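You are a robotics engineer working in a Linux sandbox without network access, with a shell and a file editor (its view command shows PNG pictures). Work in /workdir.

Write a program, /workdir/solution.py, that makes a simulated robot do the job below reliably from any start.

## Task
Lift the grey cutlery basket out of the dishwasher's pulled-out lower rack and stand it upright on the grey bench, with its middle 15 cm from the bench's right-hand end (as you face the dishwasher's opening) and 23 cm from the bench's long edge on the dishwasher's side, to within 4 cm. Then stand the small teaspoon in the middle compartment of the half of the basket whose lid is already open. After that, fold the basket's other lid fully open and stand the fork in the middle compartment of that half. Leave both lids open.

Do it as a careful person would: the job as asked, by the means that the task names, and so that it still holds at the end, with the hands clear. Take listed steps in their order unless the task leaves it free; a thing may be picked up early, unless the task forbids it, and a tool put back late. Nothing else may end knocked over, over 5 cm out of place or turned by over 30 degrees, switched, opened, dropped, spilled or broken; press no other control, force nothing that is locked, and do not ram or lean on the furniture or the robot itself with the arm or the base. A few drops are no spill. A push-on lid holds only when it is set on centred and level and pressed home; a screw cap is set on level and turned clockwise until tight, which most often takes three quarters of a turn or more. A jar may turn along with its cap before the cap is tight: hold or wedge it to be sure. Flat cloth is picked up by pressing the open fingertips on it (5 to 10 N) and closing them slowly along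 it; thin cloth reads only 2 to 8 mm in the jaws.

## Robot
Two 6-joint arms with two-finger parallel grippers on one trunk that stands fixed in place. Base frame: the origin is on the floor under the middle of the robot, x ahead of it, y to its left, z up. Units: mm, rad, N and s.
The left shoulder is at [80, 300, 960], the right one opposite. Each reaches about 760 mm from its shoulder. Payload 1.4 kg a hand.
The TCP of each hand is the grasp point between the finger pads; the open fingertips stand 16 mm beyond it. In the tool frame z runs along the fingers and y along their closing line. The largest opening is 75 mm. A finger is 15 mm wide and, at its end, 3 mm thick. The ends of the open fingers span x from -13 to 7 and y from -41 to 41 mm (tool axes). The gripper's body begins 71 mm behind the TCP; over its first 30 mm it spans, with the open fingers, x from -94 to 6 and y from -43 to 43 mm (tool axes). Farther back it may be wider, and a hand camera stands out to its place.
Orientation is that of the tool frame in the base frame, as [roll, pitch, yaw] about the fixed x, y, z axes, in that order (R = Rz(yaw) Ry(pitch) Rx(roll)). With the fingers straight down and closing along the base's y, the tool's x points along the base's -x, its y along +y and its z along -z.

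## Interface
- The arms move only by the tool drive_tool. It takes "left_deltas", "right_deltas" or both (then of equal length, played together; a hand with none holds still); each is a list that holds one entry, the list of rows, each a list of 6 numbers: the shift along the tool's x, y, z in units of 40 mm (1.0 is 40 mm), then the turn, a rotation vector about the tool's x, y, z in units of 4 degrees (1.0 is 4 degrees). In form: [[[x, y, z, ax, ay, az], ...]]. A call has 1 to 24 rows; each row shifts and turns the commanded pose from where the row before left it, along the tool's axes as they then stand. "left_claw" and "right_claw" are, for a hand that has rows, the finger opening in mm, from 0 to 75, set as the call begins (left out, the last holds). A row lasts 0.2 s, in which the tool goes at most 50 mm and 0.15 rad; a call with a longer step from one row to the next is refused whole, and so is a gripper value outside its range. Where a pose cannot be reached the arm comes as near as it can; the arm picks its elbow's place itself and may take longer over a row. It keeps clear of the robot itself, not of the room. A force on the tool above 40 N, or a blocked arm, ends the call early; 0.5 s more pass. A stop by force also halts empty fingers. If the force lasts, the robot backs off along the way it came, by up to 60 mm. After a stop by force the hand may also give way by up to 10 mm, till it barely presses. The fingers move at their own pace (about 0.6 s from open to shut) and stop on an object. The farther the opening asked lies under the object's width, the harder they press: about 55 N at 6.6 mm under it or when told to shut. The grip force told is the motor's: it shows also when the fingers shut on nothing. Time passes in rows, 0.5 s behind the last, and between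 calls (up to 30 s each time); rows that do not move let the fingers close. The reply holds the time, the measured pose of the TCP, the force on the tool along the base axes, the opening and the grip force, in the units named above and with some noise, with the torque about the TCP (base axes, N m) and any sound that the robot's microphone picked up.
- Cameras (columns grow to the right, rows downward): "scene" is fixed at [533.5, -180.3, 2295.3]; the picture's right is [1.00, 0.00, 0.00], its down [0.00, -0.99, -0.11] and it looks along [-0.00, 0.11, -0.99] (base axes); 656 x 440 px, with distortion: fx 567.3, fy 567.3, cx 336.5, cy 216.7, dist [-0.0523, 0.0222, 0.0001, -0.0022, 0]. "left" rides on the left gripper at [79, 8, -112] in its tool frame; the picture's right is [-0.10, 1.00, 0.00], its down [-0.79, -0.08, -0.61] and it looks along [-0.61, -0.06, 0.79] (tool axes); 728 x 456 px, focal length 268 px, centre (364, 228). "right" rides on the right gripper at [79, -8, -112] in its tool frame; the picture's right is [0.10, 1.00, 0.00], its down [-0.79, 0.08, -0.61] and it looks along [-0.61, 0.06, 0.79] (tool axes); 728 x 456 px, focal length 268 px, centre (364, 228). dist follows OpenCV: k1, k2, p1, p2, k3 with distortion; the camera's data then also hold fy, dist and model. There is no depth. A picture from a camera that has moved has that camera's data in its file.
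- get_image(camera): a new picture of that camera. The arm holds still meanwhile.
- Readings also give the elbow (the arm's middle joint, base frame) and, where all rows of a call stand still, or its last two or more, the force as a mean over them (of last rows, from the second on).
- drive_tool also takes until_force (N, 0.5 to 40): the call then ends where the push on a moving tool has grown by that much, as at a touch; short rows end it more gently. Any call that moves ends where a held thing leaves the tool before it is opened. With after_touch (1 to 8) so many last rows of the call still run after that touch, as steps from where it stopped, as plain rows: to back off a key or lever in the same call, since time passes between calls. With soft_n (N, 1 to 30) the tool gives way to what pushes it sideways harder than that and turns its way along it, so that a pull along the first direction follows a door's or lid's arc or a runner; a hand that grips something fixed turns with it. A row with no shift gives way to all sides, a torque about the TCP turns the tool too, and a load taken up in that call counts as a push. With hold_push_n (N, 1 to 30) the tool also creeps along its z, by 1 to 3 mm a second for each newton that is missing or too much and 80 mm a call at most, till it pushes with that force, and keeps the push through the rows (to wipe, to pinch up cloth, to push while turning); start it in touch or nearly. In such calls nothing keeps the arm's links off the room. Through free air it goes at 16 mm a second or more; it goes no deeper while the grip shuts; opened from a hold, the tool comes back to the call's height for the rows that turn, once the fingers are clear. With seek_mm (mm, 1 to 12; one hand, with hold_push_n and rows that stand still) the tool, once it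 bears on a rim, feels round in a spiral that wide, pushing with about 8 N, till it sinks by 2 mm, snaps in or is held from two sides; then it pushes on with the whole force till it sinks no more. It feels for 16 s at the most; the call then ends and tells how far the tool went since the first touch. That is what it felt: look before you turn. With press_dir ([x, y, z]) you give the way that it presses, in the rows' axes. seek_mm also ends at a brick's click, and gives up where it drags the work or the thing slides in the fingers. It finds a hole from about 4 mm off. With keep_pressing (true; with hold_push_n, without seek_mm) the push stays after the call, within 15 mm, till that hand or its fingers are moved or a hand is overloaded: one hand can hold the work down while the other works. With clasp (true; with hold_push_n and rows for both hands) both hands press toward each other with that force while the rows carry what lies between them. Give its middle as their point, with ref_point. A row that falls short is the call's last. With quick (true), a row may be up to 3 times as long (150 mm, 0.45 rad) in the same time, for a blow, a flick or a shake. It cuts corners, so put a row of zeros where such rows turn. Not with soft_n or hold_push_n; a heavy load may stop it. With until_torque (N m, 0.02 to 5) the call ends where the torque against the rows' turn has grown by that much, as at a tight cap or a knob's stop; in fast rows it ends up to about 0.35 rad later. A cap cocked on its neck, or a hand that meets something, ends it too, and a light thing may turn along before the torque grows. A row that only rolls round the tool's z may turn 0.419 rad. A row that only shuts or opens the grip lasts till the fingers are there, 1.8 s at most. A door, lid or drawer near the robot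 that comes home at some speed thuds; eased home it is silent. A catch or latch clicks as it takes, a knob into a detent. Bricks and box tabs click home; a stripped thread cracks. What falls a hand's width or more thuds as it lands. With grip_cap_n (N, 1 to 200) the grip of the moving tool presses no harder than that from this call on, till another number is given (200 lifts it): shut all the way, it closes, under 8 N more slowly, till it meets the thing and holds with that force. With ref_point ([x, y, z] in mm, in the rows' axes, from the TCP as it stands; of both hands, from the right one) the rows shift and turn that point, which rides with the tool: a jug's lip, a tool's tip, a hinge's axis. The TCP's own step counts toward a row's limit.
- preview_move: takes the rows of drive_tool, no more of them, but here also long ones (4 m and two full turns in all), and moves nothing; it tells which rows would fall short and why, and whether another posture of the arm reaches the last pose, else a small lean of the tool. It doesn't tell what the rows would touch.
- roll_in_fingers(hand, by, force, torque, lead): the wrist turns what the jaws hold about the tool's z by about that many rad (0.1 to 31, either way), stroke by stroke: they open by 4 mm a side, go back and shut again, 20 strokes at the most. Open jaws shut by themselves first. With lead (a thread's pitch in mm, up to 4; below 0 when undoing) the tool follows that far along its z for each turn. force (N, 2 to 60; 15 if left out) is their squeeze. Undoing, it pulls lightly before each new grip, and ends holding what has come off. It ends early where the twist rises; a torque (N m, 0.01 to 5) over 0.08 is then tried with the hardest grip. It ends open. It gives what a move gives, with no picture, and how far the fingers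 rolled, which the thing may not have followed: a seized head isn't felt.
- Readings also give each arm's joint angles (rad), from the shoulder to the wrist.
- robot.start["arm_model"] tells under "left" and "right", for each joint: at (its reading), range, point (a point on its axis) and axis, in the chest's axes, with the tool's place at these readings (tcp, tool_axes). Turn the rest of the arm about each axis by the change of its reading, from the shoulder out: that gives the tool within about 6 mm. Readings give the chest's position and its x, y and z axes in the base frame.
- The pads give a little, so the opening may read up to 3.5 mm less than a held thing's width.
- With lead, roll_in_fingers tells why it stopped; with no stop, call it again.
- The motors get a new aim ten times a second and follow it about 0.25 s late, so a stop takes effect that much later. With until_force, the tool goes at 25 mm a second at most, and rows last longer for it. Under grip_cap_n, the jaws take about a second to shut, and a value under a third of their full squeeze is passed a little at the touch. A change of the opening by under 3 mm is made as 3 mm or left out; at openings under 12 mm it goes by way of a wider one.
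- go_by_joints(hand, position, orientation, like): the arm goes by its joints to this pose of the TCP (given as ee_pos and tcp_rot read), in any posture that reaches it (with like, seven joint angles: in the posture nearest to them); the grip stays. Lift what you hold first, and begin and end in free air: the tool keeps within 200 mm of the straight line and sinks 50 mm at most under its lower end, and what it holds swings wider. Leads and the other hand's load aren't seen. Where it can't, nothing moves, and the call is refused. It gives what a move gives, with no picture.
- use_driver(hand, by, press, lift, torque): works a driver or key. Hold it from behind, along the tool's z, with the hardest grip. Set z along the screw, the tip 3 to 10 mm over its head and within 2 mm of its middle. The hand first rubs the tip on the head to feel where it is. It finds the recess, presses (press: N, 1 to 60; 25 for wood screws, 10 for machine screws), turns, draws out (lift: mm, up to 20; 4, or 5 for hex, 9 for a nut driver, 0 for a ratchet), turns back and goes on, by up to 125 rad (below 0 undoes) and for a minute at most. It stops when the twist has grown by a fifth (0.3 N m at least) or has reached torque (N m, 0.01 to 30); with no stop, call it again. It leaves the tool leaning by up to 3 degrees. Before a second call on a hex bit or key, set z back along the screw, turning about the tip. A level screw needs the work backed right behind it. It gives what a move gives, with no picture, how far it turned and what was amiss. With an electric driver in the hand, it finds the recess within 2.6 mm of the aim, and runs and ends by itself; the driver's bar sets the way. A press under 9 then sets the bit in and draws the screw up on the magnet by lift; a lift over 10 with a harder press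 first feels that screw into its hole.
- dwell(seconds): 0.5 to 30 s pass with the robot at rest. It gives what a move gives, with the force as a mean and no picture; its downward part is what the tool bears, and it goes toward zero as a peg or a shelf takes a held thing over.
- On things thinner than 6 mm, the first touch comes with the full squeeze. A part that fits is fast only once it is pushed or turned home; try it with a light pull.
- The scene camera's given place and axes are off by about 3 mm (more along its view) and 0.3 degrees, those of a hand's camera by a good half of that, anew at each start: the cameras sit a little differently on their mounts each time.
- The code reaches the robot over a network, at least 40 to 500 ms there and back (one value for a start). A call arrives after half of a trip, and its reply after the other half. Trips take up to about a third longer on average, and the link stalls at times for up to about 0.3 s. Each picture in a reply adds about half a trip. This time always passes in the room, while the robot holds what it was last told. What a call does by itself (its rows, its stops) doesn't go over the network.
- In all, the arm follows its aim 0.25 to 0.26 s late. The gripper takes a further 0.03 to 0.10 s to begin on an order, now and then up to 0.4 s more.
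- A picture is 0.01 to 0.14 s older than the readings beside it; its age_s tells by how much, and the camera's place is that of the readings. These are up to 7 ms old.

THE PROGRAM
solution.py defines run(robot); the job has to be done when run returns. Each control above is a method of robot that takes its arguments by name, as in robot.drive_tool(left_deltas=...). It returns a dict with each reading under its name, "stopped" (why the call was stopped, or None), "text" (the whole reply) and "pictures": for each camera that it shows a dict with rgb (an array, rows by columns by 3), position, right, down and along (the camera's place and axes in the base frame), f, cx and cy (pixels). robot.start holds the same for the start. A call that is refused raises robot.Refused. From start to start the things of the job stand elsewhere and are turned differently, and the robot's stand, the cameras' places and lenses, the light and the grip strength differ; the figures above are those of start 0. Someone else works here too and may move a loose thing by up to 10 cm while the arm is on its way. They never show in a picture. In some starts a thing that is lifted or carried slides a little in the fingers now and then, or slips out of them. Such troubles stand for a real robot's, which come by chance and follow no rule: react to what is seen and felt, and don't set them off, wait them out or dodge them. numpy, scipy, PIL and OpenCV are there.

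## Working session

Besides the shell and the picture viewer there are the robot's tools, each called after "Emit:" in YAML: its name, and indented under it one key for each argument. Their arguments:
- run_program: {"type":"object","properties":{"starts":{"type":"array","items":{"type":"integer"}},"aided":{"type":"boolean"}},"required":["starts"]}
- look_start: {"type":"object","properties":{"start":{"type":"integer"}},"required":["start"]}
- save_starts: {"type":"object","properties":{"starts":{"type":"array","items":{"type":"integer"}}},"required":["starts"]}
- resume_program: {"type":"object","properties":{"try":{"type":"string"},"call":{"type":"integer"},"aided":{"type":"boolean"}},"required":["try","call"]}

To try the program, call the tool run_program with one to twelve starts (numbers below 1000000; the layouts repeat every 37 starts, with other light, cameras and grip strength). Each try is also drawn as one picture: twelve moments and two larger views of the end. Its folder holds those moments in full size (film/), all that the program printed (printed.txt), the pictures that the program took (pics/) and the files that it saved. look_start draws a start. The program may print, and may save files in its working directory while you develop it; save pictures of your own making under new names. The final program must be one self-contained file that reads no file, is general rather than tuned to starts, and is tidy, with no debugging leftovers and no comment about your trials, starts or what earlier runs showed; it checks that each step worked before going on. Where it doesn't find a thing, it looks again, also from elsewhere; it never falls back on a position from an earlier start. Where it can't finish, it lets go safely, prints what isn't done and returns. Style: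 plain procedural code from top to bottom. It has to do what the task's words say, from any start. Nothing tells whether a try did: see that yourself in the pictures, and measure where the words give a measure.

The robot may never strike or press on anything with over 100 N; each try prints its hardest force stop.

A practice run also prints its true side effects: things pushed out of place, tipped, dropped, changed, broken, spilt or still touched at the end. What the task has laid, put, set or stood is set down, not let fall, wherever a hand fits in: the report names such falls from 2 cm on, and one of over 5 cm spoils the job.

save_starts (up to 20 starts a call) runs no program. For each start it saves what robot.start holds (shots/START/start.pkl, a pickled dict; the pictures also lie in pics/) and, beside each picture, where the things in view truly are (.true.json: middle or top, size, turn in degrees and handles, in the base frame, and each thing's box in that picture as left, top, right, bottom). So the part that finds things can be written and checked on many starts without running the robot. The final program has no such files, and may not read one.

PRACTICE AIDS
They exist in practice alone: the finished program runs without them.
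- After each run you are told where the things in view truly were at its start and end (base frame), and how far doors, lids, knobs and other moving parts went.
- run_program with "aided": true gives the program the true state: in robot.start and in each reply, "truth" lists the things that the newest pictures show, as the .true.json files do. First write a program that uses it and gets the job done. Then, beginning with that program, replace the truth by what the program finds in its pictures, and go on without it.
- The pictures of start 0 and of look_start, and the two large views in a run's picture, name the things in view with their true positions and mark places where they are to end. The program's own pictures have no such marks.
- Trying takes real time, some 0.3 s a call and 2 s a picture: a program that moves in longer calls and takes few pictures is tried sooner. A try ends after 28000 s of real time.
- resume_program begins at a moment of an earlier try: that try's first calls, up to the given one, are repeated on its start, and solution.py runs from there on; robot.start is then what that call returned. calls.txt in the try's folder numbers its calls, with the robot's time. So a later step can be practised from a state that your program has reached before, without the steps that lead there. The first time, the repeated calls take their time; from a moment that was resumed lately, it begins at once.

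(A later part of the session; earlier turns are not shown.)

```bash
cd /workdir; cat parts/20_vision* parts/25_cutlery*
```

```text
# ---------------------------------------------------------------- pictures

def camera_of(reply, name):
    """A picture with its lens and its pose, whose axes are the picture's right, down and along.

    Its light is the logarithm of its colours, with tint counting more than shade, and NaN where the hand hides the room.
    """
    picture = reply['pictures'][name]
    rgb, axes = np.asarray(picture['rgb'], np.float32), np.array([picture['right'], picture['down'], picture['along']]).T
    lens = np.array([[picture['f'], 0, picture['cx']], [0, picture.get('fy', picture['f']), picture['cy']], [0, 0, 1]])
    light = np.log(cv2.GaussianBlur(rgb, (0, 0), 0.6) + 8)
    return {'name': name, 'rgb': rgb, 'light': 5 * light - 4 * light.mean(2, keepdims=True), 'lens': lens,
            'dist': np.array(picture.get('dist', np.zeros(5)), float), 'pose': pose_of(picture['position'], spin(spin_vector(axes)))}


def project(cam, points):
    local = apply(inv(cam['pose']), points)
    x, y = np.moveaxis(np.clip(local[..., :2] / np.maximum(local[..., 2:], 1e-3), -3, 3), -1, 0)
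    k1, k2, p1, p2, k3 = cam['dist']
    r2 = x * x + y * y
    gain = 1 + r2 * (k1 + r2 * (k2 + r2 * k3))
    bent = [x * gain + 2 * p1 * x * y + p2 * (r2 + 2 * x * x), y * gain + 2 * p2 * x * y + p1 * (r2 + 2 * y * y)]
    return np.stack(bent, -1) * np.diag(cam['lens'])[:2] + cam['lens'][:2, 2]


def rays(cam, pixels):
    flat = cv2.undistortPoints(np.asarray(pixels, float).reshape(-1, 1, 2), cam['lens'], cam['dist'])[:, 0]
    return unit(np.c_[flat, np.ones(len(flat))]) @ cam['pose'][:3, :3].T


def on_level(cam, pixels, height):
    way, eye = rays(cam, pixels), cam['pose'][:3, 3]
    return eye + way * (height - eye[2]) / way[:, 2:]


def sample(image, pixels):
    """The image at a two-dimensional array of pixel places; NaN outside it."""
    return cv2.remap(image, pixels.astype(np.float32), None, cv2.INTER_LINEAR,
                     borderMode=cv2.BORDER_CONSTANT, borderValue=(np.nan,) * 4)


def blank(cam, image, points):
    """Fills the image with NaN where the camera sees the body that the points span."""
    cv2.fillConvexPoly(image, cv2.convexHull(np.int32(project(cam, np.reshape(points, (-1, 3))))), (np.nan,) * 3)


def corners(xs, ys, zs):
    return np.transpose(combinations(xs, ys, zs))


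def hide_hand(cam, tool, opening):
    """Marks the part of a hand camera's picture that shows the hand itself."""
    finger = np.array([[7, -2, 18], [7, 6, 18], [-10, -2, 18], [8, 26, -48], [8, 30, -72], [8, -2, -72], [-95, -2, -55]]) + [0, opening / 2, 0]
    for part in (finger, finger * [1, -1, 1], corners([-95, 10], [-48, 48], [-65, -150])):
        blank(cam, cam['light'], apply(tool, part))


def in_view(cam, pixels):
    return np.isfinite(sample(cam['light'], pixels[None])[0, :, 0])


def edge_misfit(cam):
    """A function that tells how far each straight edge in the picture is from running in given directions."""
    grey = np.uint8(255 * (cam['rgb'].mean(2) / 255) ** 0.7)
    ends = cv2.createLineSegmentDetector().detect(grey)[0][:, 0]
    length = norm(ends[:, :2] - ends[:, 2:], axis=1)
    useful = (length > 18) & in_view(cam, (ends[:, :2] + ends[:, 2:]) / 2)
    ends, length = ends[useful], length[useful]
    first, second = rays(cam, ends[:, :2]), rays(cam, ends[:, 2:])
    normal, middle = unit(np.cross(first, second)), unit(first + second)

    def misfit(directions):
        error = directions @ normal.T / np.sqrt(np.maximum(1 - (directions @ middle.T) ** 2, 0.01))
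        return np.take_along_axis(error, np.abs(error).argmin(-2)[..., None, :], -2)[..., 0, :]
    return misfit, length


def level_directions(cam):
    """Yaws in a quarter turn, and how much straight edge runs along or across each."""
    misfit, length = edge_misfit(cam)
    yaws = np.arange(0, 90, 0.1) * DEG
    return yaws, np.exp(-(misfit(turn(2, -yaws)[:, :2]) / 0.015) ** 2) @ length


def camera_twist(cam, yaws):
    """The small rotation that squares the picture with the room's edges, and its covariance."""
    misfit, length = edge_misfit(cam)
    room = np.vstack([turn(2, -yaw)[:2] for yaw in yaws] + [[0, 0, 1]])
    tries = np.mgrid[-9:10, -9:10, -9:10].reshape(3, -1).T * DEG
    support = np.concatenate([np.exp(-(misfit(room @ spin(part)) / 0.015) ** 2) @ length for part in np.array_split(tries, 20)])
    fit = least_squares(lambda twist: misfit(room @ spin(twist)) * np.sqrt(length) / 0.04, tries[support.argmax()], loss='cauchy')
    return fit.x, inv(fit.jac.T @ fit.jac + np.eye(3))


# ---------------------------------------------------------------- finding the basket and the furniture

def teal_patches(cam):
    """The outlines of the teal things in the picture, as arrays of pixel places; faint or tiny ones are left out."""
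    red, green, blue = cv2.split(np.log(cv2.GaussianBlur(cam['rgb'], (0, 0), 0.7) + 6))
    teal = np.minimum(green, blue + 0.4) - red
    teal = (teal - np.percentile(teal[teal < 0.16], 75)) * (blue < green + 0.34)
    nearby = cv2.dilate(teal, np.ones((5, 5)))
    fine = np.uint8(cv2.resize(teal - np.maximum(0.12, 0.3 * nearby), None, fx=2, fy=2) > 0)
    outlines = [outline[:, 0] for outline in cv2.findContours(fine, cv2.RETR_EXTERNAL, cv2.CHAIN_APPROX_NONE)[0]]
    outlines = [outline for outline in outlines if nearby[outline[:, 1] // 2, outline[:, 0] // 2].mean() > 0.17]
    least = 60 + 0.04 * max(map(cv2.contourArea, outlines), default=0)
    return [outline / 2 - 0.25 for outline in outlines if cv2.contourArea(outline) > least]


def handle_distance(points):
    """Signed distance from points in the basket's frame to its arched handle."""
    x, y, z = np.abs(points[..., 0]), np.abs(points[..., 1]), points[..., 2]
    arch = np.abs(np.maximum(z - BAR_MIDDLE + BAR_BOW * (y / POST) ** 2, y - POST))
    across, through = x - 6.8, np.maximum(arch - 2.3, 131 - z)
    return np.hypot(np.maximum(across, 0), np.maximum(through, 0)) + np.minimum(np.maximum(across, through), 0) - 3.4


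def nearest_to_handle(basket, eyes, ways):
    """For each ray, the point where it comes closest to the handle, in the basket's frame."""
    eyes, ways = apply(inv(basket), eyes)[:, None], (ways @ basket[:3, :3])[:, None]
    depth = np.sum(([0, 0, 180] - eyes) * ways, -1)
    for steps in (np.arange(-130, 131, 4), np.arange(-3, 3.1, 0.75)):
        points = eyes + (depth + steps)[..., None] * ways
        depth = depth + steps[handle_distance(points).argmin(1), None]
    return (eyes + depth[..., None] * ways)[:, 0], depth[:, 0]


def outline_rays(cam, basket, within):
    """For the teal outlines near the handle: eye, ray, outward direction and angle per pixel, one row a point."""
    rows = [np.zeros((0, 10))]
    for outline in teal_patches(cam):
        outward = unit(np.roll(outline, -4, 0) - np.roll(outline, 4, 0) + 1e-6)[:, ::-1] * [-1, 1]
        chosen = np.flatnonzero(in_view(cam, outline + 2 * outward))[::1 + len(outline) // 400]
        if len(chosen) > 20:
            way = rays(cam, outline[chosen])
            eye, beside = np.tile(cam['pose'][:3, 3], (len(way), 1)), rays(cam, (outline + outward)[chosen]) - way
            near = handle_distance(nearest_to_handle(basket, eye, way)[0]) < within
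            rows.append(np.c_[eye, way, unit(beside), norm(beside, axis=1)][near & (near.mean() > 0.3)])
    return np.vstack(rows)


def fit_basket(cam, basket, spread):
    """The basket's pose from the outline of its handle, or None.

    spread tells how far the guess may be off: along the basket's x, y and z, then about them.
    A seventh unknown is by how many pixels the light makes the handle look stouter.
    """
    rows = outline_rays(cam, basket, 2.5 * spread[0] + 10)
    if len(rows) < 60:
        return None
    bar, change, spread = pose_of([0, 0, BAR_MIDDLE]), np.zeros(7), np.r_[spread, 0.4]
    for loose in np.r_[np.geomspace(1.5 * spread[0], 0.3, 24), [0.3] * 6]:
        found = basket @ bar @ pose_of(change[:3], spin(change[3:6])) @ inv(bar)
        points, depth = nearest_to_handle(found, rows[:, :3], rows[:, 3:6])
        pixel = np.abs(depth) * rows[:, 9]
        error = handle_distance(points) - change[6] * pixel
        normal = handle_distance(points[:, None] + 0.3 * np.eye(3)) - handle_distance(points[:, None] - 0.3 * np.eye(3))
        way, outward = rows[:, 3:6] @ found[:3, :3], rows[:, 6:9] @ found[:3, :3]
        normal = unit(normal - way * np.sum(normal * way, 1, keepdims=True) + 1e-9)
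        agrees = np.sum(normal * outward, 1) > 0.6
        slope, scale = np.c_[normal, np.cross(points - bar[:3, 3], normal), pixel], np.hypot(loose, 0.7 * pixel)
        weight = 0.2 * agrees / (scale * (1 + (error / scale / 1.5) ** 2)) ** 2
        stiffness = slope.T @ (slope * weight[:, None]) + np.diag(1 / np.square(spread))
        change = change + np.linalg.solve(stiffness, slope.T @ (weight * error) - change / np.square(spread))
    close = agrees & (np.abs(error) < 0.6 + pixel)
    covered = len(np.unique(points[close, 1] // 10))
    fit_basket.info = close.mean(), change[6], covered, found  #D
    return found if close.mean() > 0.35 and covered > 13 else None


def hinge(basket, half, angle):
    """The frame of the lid of one half (+1 or -1): x runs from the hinge to the tab, z is the lid's upper face."""
    return basket @ upright([half * HINGE[0], 0, HINGE[1]], np.pi * (half < 0)) @ pose_of([0, 0, 0], turn(1, -angle))


def lid_angle(cam, basket, half):
    """The angle at which the grid of the lid fits the picture best, and how well it fits there."""
    ribs = [(x, y, 0, 0, 1) for x in (10, 24, 45, 58) for y in np.arange(-97.5, 98, 15)]
    bars = [(x, y, 0, 1, 0) for x in (35, LID_WIDTH - 1.5) for y in np.arange(-90, 91, 15)]
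    grid = np.array(ribs + bars)
    across, along = 4.5 * grid[:, [3, 4, 2]], 4 * grid[:, [4, 3, 2]]
    shifts = np.mgrid[-3:3.1:1.5, -4:4.1:1.33, 0:1].reshape(3, -1).T[:, None]
    light = cam['light'].mean(2)
    fits = []
    for angle in np.arange(-2, 92, 0.75) * DEG:
        lid = hinge(basket, half, angle)
        middle, *round_it = (sample(light, project(cam, apply(lid, grid[:, :3] + shifts + step)))
                             for step in (0, across, -across, along, -along))
        change = np.tanh(np.abs(np.array(round_it) - middle) / 0.3)
        fits.append((np.nan_to_num(change[:2].min(0) - change[2:].mean(0)).mean(1).max(), angle))
    return max(fits)[::-1]


def teal_bars(cam, line, height=0):
    """Poses at which a line of points that runs along y lies on teal, with none beside it or beyond its ends; the best first."""
    teal = np.zeros(cam['rgb'].shape[:2], np.float32)
    for outline in teal_patches(cam):
        cv2.fillPoly(teal, [np.int32(outline * 16)], 1, shift=4)
    pixels = np.argwhere(teal)[:, ::-1]
    if not len(pixels):
        return []
    middle = line[len(line) // 2]
    places = on_level(cam, np.random.default_rng(0).permutation(pixels)[:1500], height + middle[2]) - middle
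    poses = upright(places[:, None], np.arange(0, 180, 4) * DEG).reshape(-1, 4, 4)
    points = np.vstack([line, line[::2] + [26, 0, 0], line[::2] - [26, 0, 0], line[[0, -1]] + [[0, -22, 0], [0, 22, 0]]])
    weights = np.r_[np.full(len(line), 1 / len(line)), np.full(len(line) + 1, -1 / len(line)), -0.15, -0.15]
    seen = sample(cv2.GaussianBlur(teal, (0, 0), 1.5), project(cam, apply_each(poses, points)).reshape(len(places), -1, 2))
    fit, bars = np.nan_to_num(seen).reshape(len(poses), -1) @ weights, []
    while fit.max() > 0.35 and len(bars) < 5:
        best = poses[fit.argmax()]
        same = (norm(poses[:, :3, 3] - best[:3, 3], axis=1) < 100) & (np.abs(poses[:, :3, 0] @ best[:3, 0]) > 0.8)
        bars.append(pose_of(poses[same & (fit > fit.max() - 0.04), :3, 3].mean(0), best[:3, :3]))
        fit[same] = 0
    return bars


def facing(pose, axis, way):
    """The pose, turned half round if need be so that the axis has a part along the way."""
    return pose @ upright([0, 0, 0], np.pi * (pose[:3, axis] @ way < 0))


def find_dishwasher(cam):
    """Poses of the lower rack's grip (y points the way the rack is pulled out) and of the basket behind it."""
    yaws, support = level_directions(cam)
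    grips = teal_bars(cam, RACK_GRIP)
    for handle in teal_bars(cam, HANDLE, RACK_FLOOR):
        for grip in grips:
            behind, aside, _ = np.abs(apply(inv(grip), handle[:3, 3]))
            if 100 < behind < 300 and aside < 140 and abs(grip[:3, 0] @ handle[:3, 0]) < 0.5:
                off = (yaws - heading(grip[:, 1]) + np.pi / 4) % (np.pi / 2) - np.pi / 4
                washer = upright(grip[:3, 3], heading(grip[:, 1]) + off[np.argmax(support * (np.abs(off) < 7 * DEG))])
                basket = fit_basket(cam, facing(handle, 0, -handle[:3, 3]), FROM_ABOVE)
                if basket is not None:
                    return facing(washer, 1, (grip - handle)[:3, 3]), basket
    return None


def find_bench(cam, washer):
    """Pose of the bench top's corner between its right-hand end and its edge on the dishwasher's side.

    x runs along that edge and y across the bench.
    """
    yaws, support = level_directions(cam)
    off = (yaws - heading(washer[:, 0]) + np.pi / 4) % (np.pi / 2) - np.pi / 4
    rgb = cam['rgb'].copy()
    blank(cam, rgb, apply(washer, corners([-315, 315], [-500, 150], [BENCH_TOP, 820])))
    for hand in SIDE:
        blank(cam, rgb, np.array(links(hand, read_joints(hand))[2:4])[:, None] + corners(*[[-45, 45]] * 3))
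    x, y = np.meshgrid(np.arange(-1000, 600, 2.0), np.arange(-600, 900, 2.0))
    span, best, corner = BENCH_WIDTH // 2, 60, None
    for _ in range(3):
        peak = off[support.argmax()]
        support = support * (np.abs(off - peak) > 4 * DEG)
        frame = upright(washer[:3, 3] + [0, 0, BENCH_TOP], heading(washer[:, 0]) + peak)
        places = apply(frame, np.stack([x, y, 0 * x], -1))
        front = (np.abs(apply(inv(washer), places)[..., :2] - [0, 260]) < [350, 80]).all(2)
        view = cv2.GaussianBlur(sample(rgb, project(cam, places)), (0, 0), 1)
        light = np.log(view.mean(2) + 4)
        tint = (view[..., 0] - view[..., 2]) / (view.sum(2) + 12)
        unlike = np.maximum(np.abs(tint - np.nanmedian(tint[front])) / 0.14, (np.nanmedian(light[front]) - light) / 1.8)
        grey = np.clip(1.5 - 2 * unlike, 0, 1)
        end = np.nansum(grey[:, 4:] - grey[:, :-4], 0)
        edge = np.nansum((grey[4:] - grey[:-4])[:, end.argmax():], 1)
        edges = edge[:-span] - edge[span:]
        if min(end.max(), edges.max()) > best:
            best, corner = min(end.max(), edges.max()), frame @ pose_of([x[0, end.argmax() + 2], y[edges.argmax() + 2, 0], 0])
    return corner
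# ---------------------------------------------------------------- finding the cutlery

def outline_of(name):
    """Points all round a piece of cutlery, in its own frame, and their outward normals."""
    shape = CUTLERY[name]
    loop = np.vstack([shape, shape[::-1] * [1, -1, 1], shape[:1]])
    run = np.r_[0, np.cumsum(norm(np.diff(loop, axis=0), axis=1))]
    places = np.arange(0, run[-1], 2.5)
    points, ahead = (np.stack([np.interp(places + more, run, column) for column in loop.T], 1) for more in (0, 0.1))
    return points, unit((ahead - points)[:, [1, 0, 2]] * [-1, 1, 0])


def outline_strength(cam, points, normals, poses, width):
    """For each pose, how well the picture has an edge all along the outline and a calm surface beyond."""
    edge, beside = (project(cam, apply_each(poses, spots)) for spots in (points, points + width * normals))
    inside, outside, beyond = (sample(cam['light'], edge + out * (beside - edge)) for out in (-1, 1, 3))
    shading = outside - beyond
    signs = np.nan_to_num(np.tanh(norm(inside - outside - 0.8 * shading, axis=2)) - np.tanh(norm(shading, axis=2)))
    headward = points[:, 0] > np.percentile(points[:, 0], 58)
    parts = np.array([np.average(signs, 1, 1e-6 + (1 + 3 * normals[:, 0] ** 2) * (side * points[:, 1] > 0) * end)
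                      for side in (1, -1) for end in (headward, ~headward)])
    return parts.mean(0) - 0.7 * parts.std(0)


def fit_outline(cam, points, normals, pose, spread):
    """The pose near a guess at which the outline fits best, and its strength; spread is in the pose's axes."""
    pixel = norm(pose[:3, 3] - cam['pose'][:3, 3]) / cam['lens'][0, 0]
    random, middle, deviation = np.random.default_rng(0), np.zeros(6), np.diag(spread)
    for width in np.geomspace(max(2.6, pixel), np.clip(2 * pixel, 1, max(1.65, pixel)), 9):
        tries = middle + random.normal(size=(400, 6)) @ deviation
        strength = outline_strength(cam, points, normals, pose @ pose_of(tries[:, :3], spin(tries[:, 3:])), width)
        best = tries[np.argsort(0.002 * np.square(tries / spread).sum(1) - strength)[:30]]
        middle, deviation = best.mean(0), np.linalg.cholesky(np.cov(best.T) + np.diag(np.square(spread)) * 1e-4).T
    pose = pose @ pose_of(middle[:3], spin(middle[3:]))
    return pose, outline_strength(cam, points, normals, pose[None], width)[0]


def track_piece(cam, name, pose, pivot, spread):
    """Like fit_outline, for as much of a piece as is in view; spread is about a pivot in the piece's frame."""
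    points, normals = outline_of(name)
    seen = in_view(cam, project(cam, apply(pose, points + 5 * normals))) & in_view(cam, project(cam, apply(pose, points + [6, 0, 0])))
    if seen.sum() < 30:
        return pose, 0
    found, strength = fit_outline(cam, points[seen] - pivot, normals[seen], pose @ pose_of(pivot), spread)
    return found @ pose_of(-pivot), strength


def within_bench(places):
    """How far each place is inside the bench's edges."""
    along, across = np.moveaxis(apply(inv(WORLD['bench']), places)[..., :2], -1, 0)
    return np.min([along, across, BENCH_WIDTH - across], 0)


def bare_bench(cam, places):
    """Whether each place is on the bench top and not hidden from the camera by the robot, the dishwasher or the basket."""
    eye, bare = cam['pose'][:3, 3], within_bench(places) > 2
    inverses, sizes = around_basket(cam['name'], 'bench', *CUTLERY)
    body, size = box(WORLD['basket'], (-90, 90), (-120, 120), (0, 135))
    for inverse, size in zip([*inverses, inv(body)], [*sizes, size]):
        size, start, way = size + 8, apply(inverse, eye), (places[::3, ::3] - eye) @ inverse[:3, :3].T + 1e-6
        enter, leave = np.sort([(-size - start) / way, (size - start) / way], 0)
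        passes = np.maximum(enter.max(-1), 0) > np.minimum(leave.min(-1), 1)
        bare &= np.kron(passes, np.ones((3, 3), bool))[:len(places), :len(places)]
    return bare


def find_cutlery(cam, centre, reach, height_doubt):
    """(merit, name, pose) of what looks like a fork or a teaspoon within reach of a place, the likeliest first."""
    step = 2.0
    span = np.arange(-reach - 120, reach + 120, step)
    places = np.stack([*np.meshgrid(span + centre[0], span + centre[1]), np.full((len(span), len(span)), BENCH_TOP)], -1)
    view = sample(cam['light'], project(cam, places + [0, 0, 7]))
    known = np.isfinite(view).all(2) & bare_bench(cam, places)
    if not known.any():
        return []
    view[~known] = np.median(view[known], 0)
    ground = cv2.medianBlur(np.uint8(np.clip(view * 36, 0, 255)), 25) / 36
    odd = np.float32(np.tanh(norm(view - ground, axis=2) / 0.8) * known)
    allowed = known & (norm(places[..., :2] - centre[:2], axis=2) < reach) & (within_bench(places) > 20)
    finds = []
    for name in CUTLERY:
        matches, tried = [], []
        for yaw in np.arange(0, 360, 4) * DEG:
            body = np.zeros((115, 115), np.uint8)
            cv2.fillPoly(body, [np.int32(((outline_of(name)[0] @ turn(2, yaw).T)[:, :2] / step + 57) * 16)], 1, shift=4)
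            ring = cv2.dilate(body, np.ones((11, 11))) - cv2.dilate(body, np.ones((3, 3)))
            score = cv2.filter2D(odd, -1, np.float32(body / body.sum() - 1.5 * ring / ring.sum())) * allowed
            matches.append((score.max(), places.reshape(-1, 3)[score.argmax()], yaw))
        for score, place, yaw in sorted(matches, key=lambda match: -match[0]):
            if len(tried) < 6 and score > 0.08 and all(norm(place - p) > 40 or abs(np.cos(yaw - y)) < 0.9 for p, y in tried):
                tried.append((place, yaw))
                for way in (yaw, yaw + np.pi):
                    pose, strength = fit_outline(cam, *outline_of(name), upright(place, way), [8, 3, height_doubt, 1e-3, 1e-3, 0.05])
                    finds.append((strength * (1.15 if name == 'fork' else 1), name, pose))
                    if strength < 0.03:
                        break
    distinct = []
    for find in sorted(finds, key=lambda find: -find[0]):
        if all((np.abs(apply(inv(pose), find[2][:3, 3])[:2]) > [90, 20]).any() for _, _, pose in distinct):
            distinct.append(find)
    return distinct
```

```bash
cd /workdir; cat parts/30_planning*; cat dev/mk.sh; cat dev/log_tail.py; cat dev/v5.py
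```

```text
# ---------------------------------------------------------------- keeping clear of things

def box(pose, xs, ys, zs):
    spans = np.array([xs, ys, zs], float)
    return pose @ pose_of(spans.mean(1)), np.ptp(spans, axis=1) / 2


def supposing(changes, function, *args):
    """What the function would give if the room were so changed."""
    real = dict(WORLD)
    WORLD.update(changes)
    try:
        return function(*args)
    finally:
        WORLD.update(real)


def obstacles(hand, skip=()):
    """Boxes round all that this hand's arm must not meet, but for the named things."""
    base = np.eye(4)
    things = {'robot': [box(base, (-80, 162), (-432, 432), (793, 856)), box(base, (-40, 40), (-40, 40), (856, 2000))]
              + [box(base, (12, 108), (y - 48, y + 48), (856, 925)) for y in (-300, 300)]}
    for beside in set(SIDE) - {hand}:
        tool, shoulder, elbow, wrist = links(beside, read_joints(beside) + ARM[beside]['offset'])[:4]
        things['arm', beside] = [box(tool, (-100, 100), (-62, 62), (-240, 16))]
        for a, b in ((shoulder, elbow), (elbow, wrist)):
            along = turn(2, heading(b - a)) @ turn(1, np.arccos(unit(b - a)[2]))
            things['arm', beside].append(box(pose_of(a, along), (-60, 60), (-45, 45), (-45, norm(b - a) + 45)))
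    if 'bench' in WORLD:
        washer = WORLD['washer']
        things['bench'] = [box(WORLD['bench'], (0, 1700), (0, BENCH_WIDTH), (-100, 0))]
        things['washer'] = [box(washer, (-300, 300), (-500, 138), (BENCH_TOP, 790)), box(washer, (-275, 275), (-500, 110), (790, 835)),
                            box(washer, (-305, 305), (-1100, -478), (0, 1650)), box(washer, (-95, 95), (-15, 12), (950, 1032))]
        things['rack'] = [box(washer, (-260, 260), (-500, 8), (835, 980))]
    if 'basket' in WORLD:
        basket = WORLD['basket']
        things['basket'] = [box(basket, (-3, 3), (-113, 113), (0, 120)), box(basket, (-13, 13), (-113, 113), (120, 131))]
        things['bar'] = [box(basket, (-10, 10), (-45, 45), (205, 219))]
        for half in (1, -1):
            things['basket'] += [box(basket, (half * 76, half * 81), (-113, 113), (0, 128)),
                                 box(basket, (-81, 81), (half * 28, half * 113), (0, 90)),
                                 box(basket, (-81, 81), (half * 108, half * 113), (90, 128)),
                                 box(basket, (-10, 10), (half * 100, half * 113), (128, 207))]
            things['bar'].append(box(basket, (-10, 10), (half * 45, half * 100), (196, 216)))
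            lid = hinge(basket, half, WORLD['lids'][half])
            things['basket'] += [box(lid, (0, LID_WIDTH), (-99, 99), (-3, 3)), box(lid, (LID_WIDTH, TAB_END), (-20, 20), (-3, 3))]
    for name, pose in WORLD['lying'].items():
        things[name] = [box(pose, CUTLERY[name][[0, -1], 0], (-14, 14), (0, CUTLERY[name][:, 2].max()))]
    for name, half in WORLD['standing'].items():
        things[name] = [box(WORLD['basket'], (half * 10, half * 110), (-60, 60), (90, np.ptp(CUTLERY[name][:, 0])))]
    boxes = [one for name, group in things.items() if name not in skip for one in group]
    return inv(np.array([pose for pose, _ in boxes])), np.array([size for _, size in boxes])


def around_basket(hand, *more):
    return obstacles(hand, skip=('basket', 'bar', *WORLD['standing'], *more))


def hand_balls(claw):
    """Balls (x, y, z, radius) in the tool frame that stand for the hand; those of the fingertips come first."""
    fin = [(5, 14), (-8, 14), (5, 5), (-15, 5), (5, -5), (-25, -5), (5, -15), (-35, -15), (5, -25), (-20, -25), (-46, -25),
           (5, -35), (-57, -35), (5, -45), (-30, -45), (-72, -45), (4, -55), (-20, -55), (-45, -55), (-70, -55), (-91, -55)]
    balls = [(x, side * (claw / 2 + 2 + face * 0.3 * (14 - z)), z, 2) for x, z in fin for side in (1, -1) for face in (0, 1)]
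    balls += [(x, y, -73, 12) for x in (-6, -32, -58, -84) for y in (-34, -11, 11, 34)]
    balls += [(-44, 0, z, 31) for z in (-105, -135, -165)]
    return np.array(balls + [(x, 0, -112, 12) for x in (0, 20, 40, 60)] + [(87, 0, -114, 22)], float)


def balls_of(name):
    """Balls on the basket's walls and floor or along a piece's edge, in its own frame."""
    if name in CUTLERY:
        return np.array([(*point, 1.5) for point in outline_of(name)[0][::3]])
    ring = [(x, y) for x in (-76, 76) for y in (-108, -54, 0, 54, 108)] + [(x, y) for x in (-25, 25) for y in (-108, 108)]
    floor = [(x, y, 5, 5) for x in (-25, 25) for y in (-54, 0, 54)]
    return np.array([(x, y, z, 5) for x, y in ring for z in (5, 70, 123)] + floor, float)


def carried(name, grip):
    """A thing's balls as seen from the tool that grips it so."""
    balls = balls_of(name)
    return np.c_[apply(inv(grip), balls[:, :3]), balls[:, 3]]


def arm_balls(hand, q, claw, load):
    """Centres and radii of balls round the hand, its load and the arm, for joint angles of shape (n, 6)."""
    tool, shoulder, elbow, wrist, knuckle, motor = links(hand, q)
    local = np.vstack([hand_balls(claw), load])
    centres = apply_each(tool, local[:, :3])
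    limbs = [(knuckle + 70 * motor, 38), (wrist + 50 * motor, 35), (wrist, 42), (elbow, 55), ((shoulder + elbow) / 2, 40)]
    limbs += [(elbow + part * (wrist - elbow), 38) for part in (0.2, 0.4, 0.6, 0.8)]
    return np.concatenate([centres, np.stack([c for c, _ in limbs], 1)], 1), np.r_[local[:, 3], [r for _, r in limbs]]


def box_distance(boxes, points):
    """Signed distance from each point to the nearest box."""
    flat, nearest = points.reshape(-1, 3).T.astype(np.float32), np.inf
    for inverse, size in zip(*map(np.float32, boxes)):
        over = np.abs(inverse[:3, :3] @ flat + inverse[:3, 3:]) - size[:, None]
        nearest = np.minimum(nearest, np.sqrt(np.square(np.maximum(over, 0)).sum(0)) + np.minimum(over.max(0), 0))
    return nearest.reshape(points.shape[:-1])


def room_to_stand(name, poses):
    """The room round a thing in each of these poses on the bench, toward other things and toward the bench's edges."""
    balls = balls_of(name)
    points = apply_each(poses, balls[:, :3])
    boxes = around_basket(None, 'bench') if name == 'basket' else obstacles(None, skip=('bench', name))
    return np.minimum(box_distance(boxes, points) - balls[:, 3], within_bench(points)).min(1)


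def clearance(hand, q, boxes, claw, load=NO_LOAD, tips=True):
    """The room that the arm has at each set of joint angles, toward the boxes and toward its own links."""
    centres, radii = arm_balls(hand, q + ARM[hand]['offset'], claw, load)
    gaps = (box_distance(boxes, centres) - radii)[:, 0 if tips else 16:].min(1)
    shoulder, elbow, wrist = links(hand, q + ARM[hand]['offset'])[1:4]
    outlying = np.r_[0, len(hand_balls(claw)) - 1 + np.arange(len(load) + 1)]
    for a, b in ((shoulder - [0, 0, 60], elbow), (elbow, wrist)):
        offset, limb = centres[:, outlying] - a[:, None], (b - a)[:, None]
        part = np.clip((offset * limb).sum(2) / np.square(limb).sum(2), 0, 1)[..., None]
        gaps = np.minimum(gaps, (norm(offset - part * limb, axis=2) - radii[outlying] - 35).min(1))
    outward = np.sum((links(hand, q)[4] - shoulder) * turn(2, SIDE[hand] * q[:, 0])[:, :, 0], 1)
    return np.minimum(gaps, outward - 10)


def joint_room(q):
    """How far the nearest joint is from its limit, or the elbow from being straight."""
    return np.nan_to_num(np.minimum(np.minimum(q - JOINT_LOW, JOINT_HIGH - q).min(-1), q[..., 2] - 0.42), nan=-1)


def ease(hand, poses, boxes, claw, load=NO_LOAD, tips=True):
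    """A mark in mm for each of n ways through k tool poses, shape (n, k, 4, 4); above zero it can be done."""
    q = joints_to_reach(hand, poses)
    spare_reach = np.nan_to_num(516 * (1 - np.cos(q[..., 2] / 2 - 0.12)))
    marks = np.minimum(200 * (joint_room(q) - 1.5 * DEG), 1.3 * spare_reach - 3).min(1)
    able = marks > -5
    if able.any():
        gaps = clearance(hand, q[able].reshape(-1, 6), boxes, claw, load, tips)
        marks[able] = np.minimum(marks[able], gaps.reshape(able.sum(), -1).min(1))
    return marks - 50 * ~able


def whim(count):
    """Random additions to marks, which grow with each setback so that a choice that failed is not made for ever."""
    return np.random.default_rng(WORLD['setbacks']).normal(size=count) * min(2 * WORLD['setbacks'], 6)


def joint_way(start, end, step):
    """Joint angles from start to end, the end included, so close that the tool moves by about step between them."""
    count = int(np.abs(end - start) @ [400, 350, 300, 200, 150, 60] / step) + 1
    return np.linspace(start, end, count + 1)[1:]


def route(hand, start, goal):
    """Sets of joint angles that lead to the goal through free air, or None."""
    boxes, claw, load = obstacles(hand), ARM[hand]['claw'], ARM[hand]['load']
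    ends, widening = np.array([start, goal]), 50 / (1 + WORLD['setbacks'] / 2)
    end_gaps = clearance(hand, ends, boxes, claw, load)

    def free(a, b):
        q = joint_way(a, b, 6)[::-1]
        needed = np.minimum(30, (end_gaps - 3 + widening * norm(q[:, None] - ends, axis=2)).min(1))
        checked = np.flatnonzero((np.arange(len(q)) % 4 == 0) | (needed < 20))
        return all((clearance(hand, q[part], boxes, claw, load) > needed[part]).all() for part in (checked[k::4] for k in range(4)) if len(part))

    def straightened(way):
        if len(way) < 3:
            return way[1:]
        skip = next(k for k in range(len(way) - 1, 0, -1) if k == 1 or free(way[0], way[k]))
        return [way[skip]] + straightened(way[skip:])

    if free(start, goal):
        return [goal]
    random, trees = np.random.default_rng(WORLD['setbacks']), ([[start]], [[goal]])
    for k in range(800):
        own, opposite = trees[k % 2], trees[1 - k % 2]
        way = own[-1 if random.random() < 0.5 else random.integers(len(own))]
        vias = np.clip(way[-1] + random.normal(size=(16, 6)) * random.uniform(0.05, 0.35), JOINT_LOW + 3 * DEG, JOINT_HIGH - 3 * DEG)
        worth = np.minimum(clearance(hand, vias, boxes, claw, load), 70) - 30 * norm(vias - opposite[0][0], axis=1)
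        via = vias[np.argmax(worth - 1000 * (joint_room(vias) < 0))]
        if free(way[-1], via):
            own.append(way + [via])
            for onward in (opposite[0], min(opposite, key=lambda other_way: norm(other_way[-1] - via))):
                if free(via, onward[-1]):
                    return straightened((own[-1] + onward[::-1])[::1 - 2 * (k % 2)])
    return None
#!/bin/bash
# mk.sh [extra files]: development build
cd /workdir; python3 - "$@" <<'P'
import glob,sys
open('solution.py','w').write('\n\n\n'.join(open(f).read().strip('\n') for f in sorted(glob.glob('parts/[0-9]*.py'))+sys.argv[1:]+['dev/log_tail.py'])+'\n')
P
python3 -m py_compile solution.py


# ---- development only
import pickle as _pickle, traceback as _tb
np.set_printoptions(precision=1, suppress=True, linewidth=170)
_LOG = []
class _Spy:
    def __init__(s, robot): s.r = robot; s.start = robot.start; s.Refused = robot.Refused; s.n = 0
    def __getattr__(s, name):
        def call(**k):
            r = getattr(s.r, name)(**k); s.n += 1
            import copy, sys
            f = sys._getframe(1); where = []
            while f and f.f_code.co_name != 'run': where.append(f.f_code.co_name); f = f.f_back
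            _LOG.append(dict(n=s.n, call=name, args=k, reply=r, now={a: b for a, b in NOW.items() if a not in ('pictures', 'truth')}, arm=copy.deepcopy(ARM), world=copy.deepcopy({a: b for a, b in WORLD.items() if a != 'robot'}), where=where[::-1]))
            return r
        return call
def show(hand, tag=''):
    T, A = tool_now(hand), tool_aimed(hand)
    print(len(_LOG), tag, hand[0], 't', NOW['t'], 'p', T[:3, 3], 'err', T[:3, 3] - A[:3, 3], spin_vector(T[:3, :3] @ A[:3, :3].T) / DEG, 'F', NOW[hand + '_force'], 'open', NOW[hand + '_opening'])
_SEEN = []
def _note(trouble):
    print('   at call', len(_LOG), 't', NOW['t'], [f.name for f in _tb.extract_tb(trouble.__traceback__)][1:])
    _SEEN.append(str(trouble)[:32])
    if not isinstance(trouble, (Setback, WORLD['robot'].Refused)) or _SEEN.count(_SEEN[-1]) >= 5: raise trouble
_run = run
def run(robot):
    try: _run(_Spy(robot))
    except Exception: print(_tb.format_exc())
    finally: _pickle.dump((robot.start, _LOG), open('log.pkl', 'wb'))
from load import *
# v5.py RUN:call,call ... : montage of the pictures of these calls with overlays
ims=[];sc=float(sys.argv[1]);cols=int(sys.argv[2])
for a in sys.argv[3:]:
    run,calls=a.split('/');st,L=log(run)
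    for n in map(int,calls.split(',')):
        k=n-1;c=logged_cam(L,k);im=bgr(c['rgb'],sc,0.7);W=c['world']
        if 'basket' in W: draw_basket(im,c,W['basket'],sc)
        if c['name']!='scene' and c['arm'][c['name']]['holds'] in CUTLERY:
            A=c['arm'][c['name']];dots(im,c,apply(c['tool']@inv(A['grip']),outline_of(A['holds'])[0][::3]),(0,255,255),sc)
        for nm,p in W['lying'].items(): dots(im,c,apply(p,outline_of(nm)[0][::3]),(255,255,0),sc)
        cv2.putText(im,'%s %d %s'%(run,n,'/'.join(c['e']['where'][-3:-1])),(4,14),0,.5,(0,255,255));ims.append(im)
cv2.imwrite('/workdir/view/a.png',grid(ims,cols))
```

```bash
cd /workdir; ls runs/ | tail -30; ls runs/040_start1078 runs/040_start1078/film; grep -n "fork" -A400 runs/040_start1078/printed.txt | sed -n '/fork options/,$p' | cut -c1-210 | head -150
```

```text
028_start45
028_start49
028_start51
028_start53
028_start64
028_start91
029_start38
029_start39
029_start40
029_start41
029_start43
029_start44
029_start46
029_start47
029_start48
029_start50
029_start59
029_start97
040_start1045
040_start1078
040_start1156
040_start1168
040_start1186
040_start133
040_start134
040_start46
040_start59
040_start60
040_start96
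040_start97
runs/040_start1078:
calls.txt
film
film.png
log.pkl
pics
printed.txt
solution.py

runs/040_start1078/film:
00_0s.png
01_72s.png
02_105s.png
03_211s.png
04_343s.png
05_476s.png
06_554s.png
07_699s.png
08_920s.png
09_1179s.png
10_1274s.png
11_1438s.png
79:fork options 14r64/-56 13r56/-56 13r56/-72 13r64/-72 13r74/-56 10r56/-72u 10r56/-56u 10r64/-72u 10r64/-56u 10r48/-72u 10r48/-56u [-255.2 -255.2 -255.2 -255.2 -255.2 -255.2 -255.2 -255.2 -255.2 -255.2 -255.2]
80:relay fork 33.148399353027344 left [425.5 147.5 710. ] -10.000000000000004 [-0.3  0.  -1. ] 0.0
81:fork seen [313.1 312.8 709.9] -19.56836394588438
82:fork tracked [312.1 310.1 711.3] -18.50648949706754 0.3055952898043249
83-210 touch l t 465.1 p [262.6 328.5 725. ] err [2.2 1.1 5.6] [0.1 0.3 0.1] F [-1.4, -1.3, 7.5] open 49.5
84-sits [-51.5   3.2  13.8] [-54.5   0.   18.1] 9.6
85-in hand 0.0 [0. 0. 0.] [ 0.  0. -0.]
86-basket off by [ 1.6 14.6  0.1]
87:fork options 14r64/-56 13r56/-56 13r56/-72 13r64/-72 13r74/-56 10r56/-72u 10r56/-56u 10r64/-72u 10r64/-56u 10r48/-72u 10r48/-56u [26.7 30.  28.5 27.7 13.  18.4 14.4  5.1 -4.1 19.1 27.6]
88:fork seen [432.6 160.4 713.6] -9.14886038668312
89:fork tracked [427.9 158.1 714.7] -9.905973717870356 0.22201099445700986
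90-251 touch r t 531.6 p [367.7 170.3 733.6] err [1.3 1.4 6. ] [-0.4 -0.4  0.1] F [-4.0, -13.1, 4.8] open 49.8
91-sits [-60.2   4.2  19.1] [-62.5   0.   18.9] 9.6
92-in hand 0.73 [ 7.  -2.2 -0.1] [-0.1  0.  -1. ]
93-Setback: the right arm was stopped in row 9 (right hand): the held thing left the tool; the commanded pose is now the measured one
94-   at call 259 t 543.5 ['stand_piece', 'put_in_basket', 'poise_piece', 'measure_basket', 'look_from', 'travel', 'drive']
95:find fork [447.3 167.2 710. ] [('fork', np.float64(0.43), array([442., 161.])), ('fork', np.float64(0.09), array([538., 169.]))]
96-basket off by [ 1.7 14.6  0. ]
97:fork options 14r64/-56 13r56/-56 13r56/-72 13r64/-72 13r74/-56 10r56/-72u 10r56/-56u 10r64/-72u 10r64/-56u 10r48/-72u 10r48/-56u [-59.  -57.3  -0.4  -2.7 -63.9  28.3  20.7   7.1 -62.9  30.   30. ]
98:fork seen [436.1 171.3 716.6] -1.6769663991875885
99:fork tracked [434.3 170.2 715.2] -1.895230539478667 0.2841567594227397
100-291 touch r t 612.6 p [348.1 172.6 731.9] err [-1.2 -0.4 20.1] [-0.7 -0.6 -0. ] F [-2.1, -2.8, 8.5] open 49.5
101:Setback: the right hand does not hold the fork: it is 0.0 mm open
102-   at call 292 t 614.4 ['stand_piece', 'pick_up', 'take_hold', 'check_grip']
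103:find fork [468.9 168.4 710. ] [('fork', np.float64(0.45), array([465., 161.])), ('fork', np.float64(0.09), array([373., 166.])), ('fork', np.float64(0.08), array([565., 161.]))]
104-basket off by [ 1.6 14.6  0.1]
105:fork options 14r64/-56 13r56/-56 13r56/-72 13r64/-72 13r74/-56 10r56/-72u 10r56/-56u 10r48/-56u 10r64/-72u 10r64/-56u 10r48/-72u [   0.3    2.3    9.1    6.4 -255.2    1.2 -255.2   13.7 -255.2 -255.2   19.3
106:fork seen [455.3 172.3 716.5] -5.17543885628769
107:fork tracked [457.2 171.  714.5] -5.0873468396196335 0.2839865048643826
108-321 touch r t 681.5 p [372.6 179.7 731.5] err [ 0.   1.2 16.4] [ 0.2 -0.2  0.3] F [-4.1, -6.6, 5.8] open 49.8
109-sits [-82.9   4.6  17.1] [-84.9   0.   14.6] 10.5
110-Setback: the right arm was stopped in row 1 (right hand): the held thing left the tool; the commanded pose is now the measured one
111-   at call 325 t 687.6 ['stand_piece', 'pick_up', 'glide', 'settle', 'drive']
112:find fork [451.8 167.  710. ] [('fork', np.float64(0.43), array([447., 162.])), ('fork', np.float64(0.08), array([554., 155.]))]
113-basket off by [ 1.7 14.5  0. ]
114:fork options 14r64/-56 13r56/-56 13r56/-72 13r64/-72 13r74/-56 10r56/-72u 10r56/-56u 10r48/-56u 10r64/-72u 10r64/-56u 10r48/-72u [   4.8   12.8   15.2    8.4 -255.2 -255.2 -255.2    5.9 -255.2 -255.2    9.4
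115:fork seen [449.2 167.6 716.4] -9.012800911550498
116:fork tracked [448.1 171.  720.3] -9.395244285128673 0.20687536012234764
117-358 touch r t 758.6 p [372.7 187.5 733.2] err [ 2.1  3.7 16. ] [ 0.9 -0.5 -0.2] F [-2.6, -7.6, 4.4] open 49.8
118-sits [-75.8   7.3  13. ] [-78.5   0.   18.9] 10.2
119-in hand 0.72 [ 4.8 -2.6 -0.3] [-0.1  0.  -1. ]
120-basket seen [ 0.9  0.1 -4.4] [  67.2 -131.9   23. ]
121-in hand 0.58 [-10.2   1.6  -0.2] [0.2 0.  1.2]
122-basket seen [1.2 0.6 2.3] [ 82.4 -61.9  24. ]
123-standing 13.362762451171875 [ 70.6 -14.7 177.1] 0
124-Setback: the right arm was stopped in row 4 (right hand): the held thing left the tool; the commanded pose is now the measured one
125-   at call 369 t 782.6 ['stand_piece', 'put_in_basket', 'poise_piece', 'travel', 'drive']
126:find fork [ 424.5 -234.6  710. ] [('fork', np.float64(0.2), array([ 341., -197.])), ('fork', np.float64(0.2), array([ 399., -235.])), ('fork', np.float64(0.15), array([ 332., -310.])), ('teaspoon', np.float
127:find fork [ 340.9 -196.7  705. ] [('teaspoon', np.float64(0.13), array([ 211., -230.])), ('teaspoon', np.float64(0.13), array([ 384., -249.])), ('fork', np.float64(0.13), array([ 326., -199.])), ('fork', np
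128:find fork [ 384.6 -319.2  710. ] [('teaspoon', np.float64(0.18), array([ 261., -170.])), ('teaspoon', np.float64(0.1), array([ 395., -311.]))]
129:find fork [ 261.  -170.1  715.3] [('fork', np.float64(0.15), array([ 277., -177.])), ('fork', np.float64(0.12), array([ 304., -316.])), ('fork', np.float64(0.11), array([ 372., -203.]))]
130:find fork [275.5 117.5 710. ] []
131:find fork [505.5 117.5 710. ] [('fork', np.float64(0.15), array([448.,  -2.]))]
132:find fork [447.7  -2.4 713.5] []
133:find fork [275.5 287.5 710. ] []
134:find fork [505.5 287.5 710. ] []
135:find fork [275.5 -72.5 710. ] [('fork', np.float64(0.13), array([ 211., -194.])), ('fork', np.float64(0.12), array([ 216., -240.]))]
136:find fork [ 211.1 -194.3  710.6] [('fork', np.float64(0.17), array([ 335., -231.])), ('fork', np.float64(0.16), array([ 339., -187.])), ('teaspoon', np.float64(0.11), array([ 208., -159.])), ('fork', np.flo
137:find fork [505.5 -72.5 710. ] []
138:find fork [ 275.5 -252.5  710. ] [('fork', np.float64(0.13), array([ 355., -203.])), ('fork', np.float64(0.12), array([ 214., -171.])), ('fork', np.float64(0.11), array([ 395., -298.])), ('teaspoon', np.flo
139:find fork [ 505.5 -252.5  710. ] [('fork', np.float64(0.18), array([ 346., -198.])), ('teaspoon', np.float64(0.14), array([ 413., -233.])), ('teaspoon', np.float64(0.12), array([ 330., -223.])), ('fork', np
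140:Setback: the fork is not to be seen on the bench
141-   at call 405 t 911.1 ['stand_piece']
142:find fork [ 384.5 -320.7  710. ] [('teaspoon', np.float64(0.18), array([ 404., -319.])), ('fork', np.float64(0.14), array([ 267., -316.])), ('teaspoon', np.float64(0.13), array([ 353., -262.])), ('fork', np
143:find fork [ 267.2 -316.1  711.3] [('teaspoon', np.float64(0.14), array([ 237., -168.])), ('fork', np.float64(0.14), array([ 302., -264.]))]
144:find fork [ 301.8 -263.7  713.6] [('fork', np.float64(0.16), array([ 209., -153.])), ('fork', np.float64(0.12), array([ 382., -231.]))]
145:find fork [ 208.8 -152.7  711.3] [('fork', np.float64(0.15), array([ 278., -176.])), ('fork', np.float64(0.13), array([ 250., -221.])), ('fork', np.float64(0.1), array([ 258., -314.]))]
146:find fork [ 278.3 -175.6  707.8] [('fork', np.float64(0.21), array([ 215., -226.])), ('fork', np.float64(0.14), array([ 272., -181.])), ('teaspoon', np.float64(0.1), array([ 377., -210.]))]
147:find fork [ 215.3 -225.6  707.4] [('fork', np.float64(0.14), array([ 211., -226.])), ('teaspoon', np.float64(0.14), array([ 247., -167.])), ('fork', np.float64(0.12), array([ 340., -252.])), ('teaspoon', np
148:find fork [ 424.1 -236.   710. ] [('fork', np.float64(0.18), array([ 278., -178.])), ('fork', np.float64(0.18), array([ 419., -234.])), ('teaspoon', np.float64(0.13), array([ 366., -201.]))]
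149:find fork [275.5 117.5 710. ] []
150:find fork [505.5 117.5 710. ] [('fork', np.float64(0.14), array([462., -16.]))]
151:find fork [461.7 -16.2 711.6] []
152:find fork [275.5 287.5 710. ] []
153:find fork [505.5 287.5 710. ] []
154:find fork [275.5 -72.5 710. ] [('fork', np.float64(0.15), array([ 208., -260.])), ('teaspoon', np.float64(0.12), array([ 240., -198.]))]
155:find fork [505.5 -72.5 710. ] []
156:Setback: the fork is not to be seen on the bench
157-   at call 441 t 1045.5 ['stand_piece']
158:find fork [ 382.3 -322.2  710. ] [('teaspoon', np.float64(0.14), array([ 322., -199.])), ('teaspoon', np.float64(0.12), array([ 232., -166.]))]
159:find fork [ 321.7 -199.   718.1] [('fork', np.float64(0.19), array([ 345., -196.])), ('fork', np.float64(0.17), array([ 416., -297.])), ('fork', np.float64(0.16), array([ 241., -218.])), ('teaspoon', np.flo
160:find fork [ 423.3 -237.9  710. ] [('fork', np.float64(0.19), array([ 283., -183.])), ('fork', np.float64(0.17), array([ 427., -210.])), ('fork', np.float64(0.17), array([ 404., -297.])), ('fork', np.float64
161:find fork [ 283.3 -182.9  708.5] [('fork', np.float64(0.14), array([ 217., -226.])), ('fork', np.float64(0.14), array([ 272., -222.])), ('fork', np.float64(0.14), array([ 349., -256.])), ('fork', np.float64
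162:find fork [ 216.8 -225.6  707.4] [('fork', np.float64(0.13), array([ 270., -177.])), ('fork', np.float64(0.11), array([ 416., -203.]))]
163:find fork [275.5 117.5 710. ] [('fork', np.float64(0.08), array([211., -38.]))]
164:find fork [505.5 117.5 710. ] [('fork', np.float64(0.12), array([447.,  -1.]))]
165:find fork [447.3  -1.  713.5] []
166:find fork [275.5 287.5 710. ] []
167:find fork [505.5 287.5 710. ] []
168:find fork [275.5 -72.5 710. ] [('teaspoon', np.float64(0.19), array([ 250., -207.])), ('teaspoon', np.float64(0.15), array([ 209., -256.])), ('teaspoon', np.float64(0.1), array([ 231., -241.])), ('teaspoon'
169:find fork [505.5 -72.5 710. ] []
170:find fork [ 275.5 -252.5  710. ] [('fork', np.float64(0.17), array([ 273., -168.])), ('fork', np.float64(0.13), array([ 426., -210.])), ('fork', np.float64(0.11), array([ 311., -188.]))]
171:find fork [ 505.5 -252.5  710. ] [('fork', np.float64(0.15), array([ 334., -190.])), ('teaspoon', np.float64(0.15), array([ 415., -235.])), ('fork', np.float64(0.14), array([ 406., -296.])), ('fork', np.flo
172:Setback: the fork is not to be seen on the bench
173-   at call 480 t 1194.8 ['stand_piece']
174:find fork [ 386.4 -320.   710. ] [('fork', np.float64(0.22), array([ 416., -238.])), ('fork', np.float64(0.11), array([ 343., -260.])), ('fork', np.float64(0.09), array([ 439., -220.])), ('fork', np.float64
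175:find fork [ 415.6 -238.   705.2] [('fork', np.float64(0.18), array([ 347., -199.])), ('fork', np.float64(0.14), array([ 435., -227.])), ('teaspoon', np.float64(0.13), array([ 254., -173.])), ('teaspoon', np
176:find fork [ 347.4 -198.6  707.3] [('fork', np.float64(0.2), array([ 346., -191.])), ('teaspoon', np.float64(0.17), array([ 420., -258.])), ('teaspoon', np.float64(0.15), array([ 235., -201.])), ('teaspoon',
177:find fork [275.5 117.5 710. ] []
178:find fork [505.5 117.5 710. ] [('fork', np.float64(0.11), array([451.,  -9.]))]
179:find fork [451.5  -9.3 713.7] []
180:find fork [275.5 287.5 710. ] []
181:find fork [505.5 287.5 710. ] []
182:find fork [275.5 -72.5 710. ] [('teaspoon', np.float64(0.17), array([ 206., -183.]))]
183:find fork [ 205.8 -183.1  711.1] [('fork', np.float64(0.14), array([ 331., -230.])), ('fork', np.float64(0.11), array([ 277., -178.])), ('fork', np.float64(0.1), array([ 222., -231.])), ('fork', np.float64(
184:find fork [505.5 -72.5 710. ] []
185:find fork [ 275.5 -252.5  710. ] [('teaspoon', np.float64(0.22), array([ 403., -318.])), ('fork', np.float64(0.15), array([ 346., -209.])), ('fork', np.float64(0.13), array([ 238., -171.])), ('fork', np.flo
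186:find fork [ 505.5 -252.5  710. ] [('fork', np.float64(0.17), array([ 354., -201.])), ('teaspoon', np.float64(0.13), array([ 412., -236.])), ('teaspoon', np.float64(0.11), array([ 413., -268.])), ('fork', np
187:Setback: the fork is not to be seen on the bench
188-   at call 514 t 1321.9 ['stand_piece']
189:find fork [ 384.4 -320.8  710. ] [('fork', np.float64(0.17), array([ 421., -240.])), ('teaspoon', np.float64(0.13), array([ 367., -263.])), ('teaspoon', np.float64(0.13), array([ 390., -327.])), ('fork', np
190:find fork [ 420.9 -240.   712.4] [('fork', np.float64(0.24), array([ 413., -261.])), ('fork', np.float64(0.15), array([ 349., -207.])), ('teaspoon', np.float64(0.13), array([ 249., -183.]))]
191:find fork [275.5 117.5 710. ] []
192:find fork [505.5 117.5 710. ] [('fork', np.float64(0.11), array([444.,   3.]))]
193:find fork [275.5 287.5 710. ] []
194:find fork [505.5 287.5 710. ] []
195:find fork [275.5 -72.5 710. ] [('fork', np.float64(0.16), array([ 206., -184.])), ('fork', np.float64(0.11), array([ 209., -258.])), ('teaspoon', np.float64(0.1), array([ 266., -206.])), ('teaspoon', np.flo
196:find fork [ 205.9 -184.5  711.9] [('fork', np.float64(0.22), array([ 337., -183.])), ('teaspoon', np.float64(0.11), array([ 213., -162.])), ('fork', np.float64(0.1), array([ 249., -228.]))]
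197:find fork [ 337.1 -182.8  723.7] [('fork', np.float64(0.2), array([ 346., -192.])), ('teaspoon', np.float64(0.18), array([ 238., -171.])), ('teaspoon', np.float64(0.1), array([ 383., -261.]))]
198:find fork [505.5 -72.5 710. ] []
199:find fork [ 275.5 -252.5  710. ] [('teaspoon', np.float64(0.21), array([ 410., -304.])), ('fork', np.float64(0.16), array([ 339., -200.])), ('teaspoon', np.float64(0.13), array([ 249., -167.])), ('fork', np
200:find fork [ 505.5 -252.5  710. ] [('fork', np.float64(0.18), array([ 344., -196.])), ('teaspoon', np.float64(0.14), array([ 401., -244.])), ('fork', np.float64(0.14), array([ 382., -277.]))]
201:Setback: the fork is not to be seen on the bench
202-   at call 546 t 1437.0 ['stand_piece']
203-Traceback (most recent call last):
204-  File "solution.py", line 1792, in run
205-    try: _run(_Spy(robot))
206-         ~~~~^^^^^^^^^^^^^
207-  File "solution.py", line 1760, in run
208-    while steps and attempt(*steps[0][1:]):
209-                    ~~~~~~~^^^^^^^^^^^^^^^
210-  File "solution.py", line 1741, in attempt
211-    _note(trouble)  #D
212-    ~~~~~^^^^^^^^^
213-  File "solution.py", line 1789, in _note
214-    if not isinstance(trouble, (Setback, WORLD['robot'].Refused)) or _SEEN.count(_SEEN[-1]) >= 5: raise trouble
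215-                                                                                                  ^^^^^^^^^^^^^
216-  File "solution.py", line 1737, in attempt
217-    step(*args)
218-    ~~~~^^^^^^^
219-  File "solution.py", line 1679, in stand_piece
220-    raise Setback('the %s is not to be seen on the bench' % name)
221:<run_path>.Setback: the fork is not to be seen on the bench
222-
```

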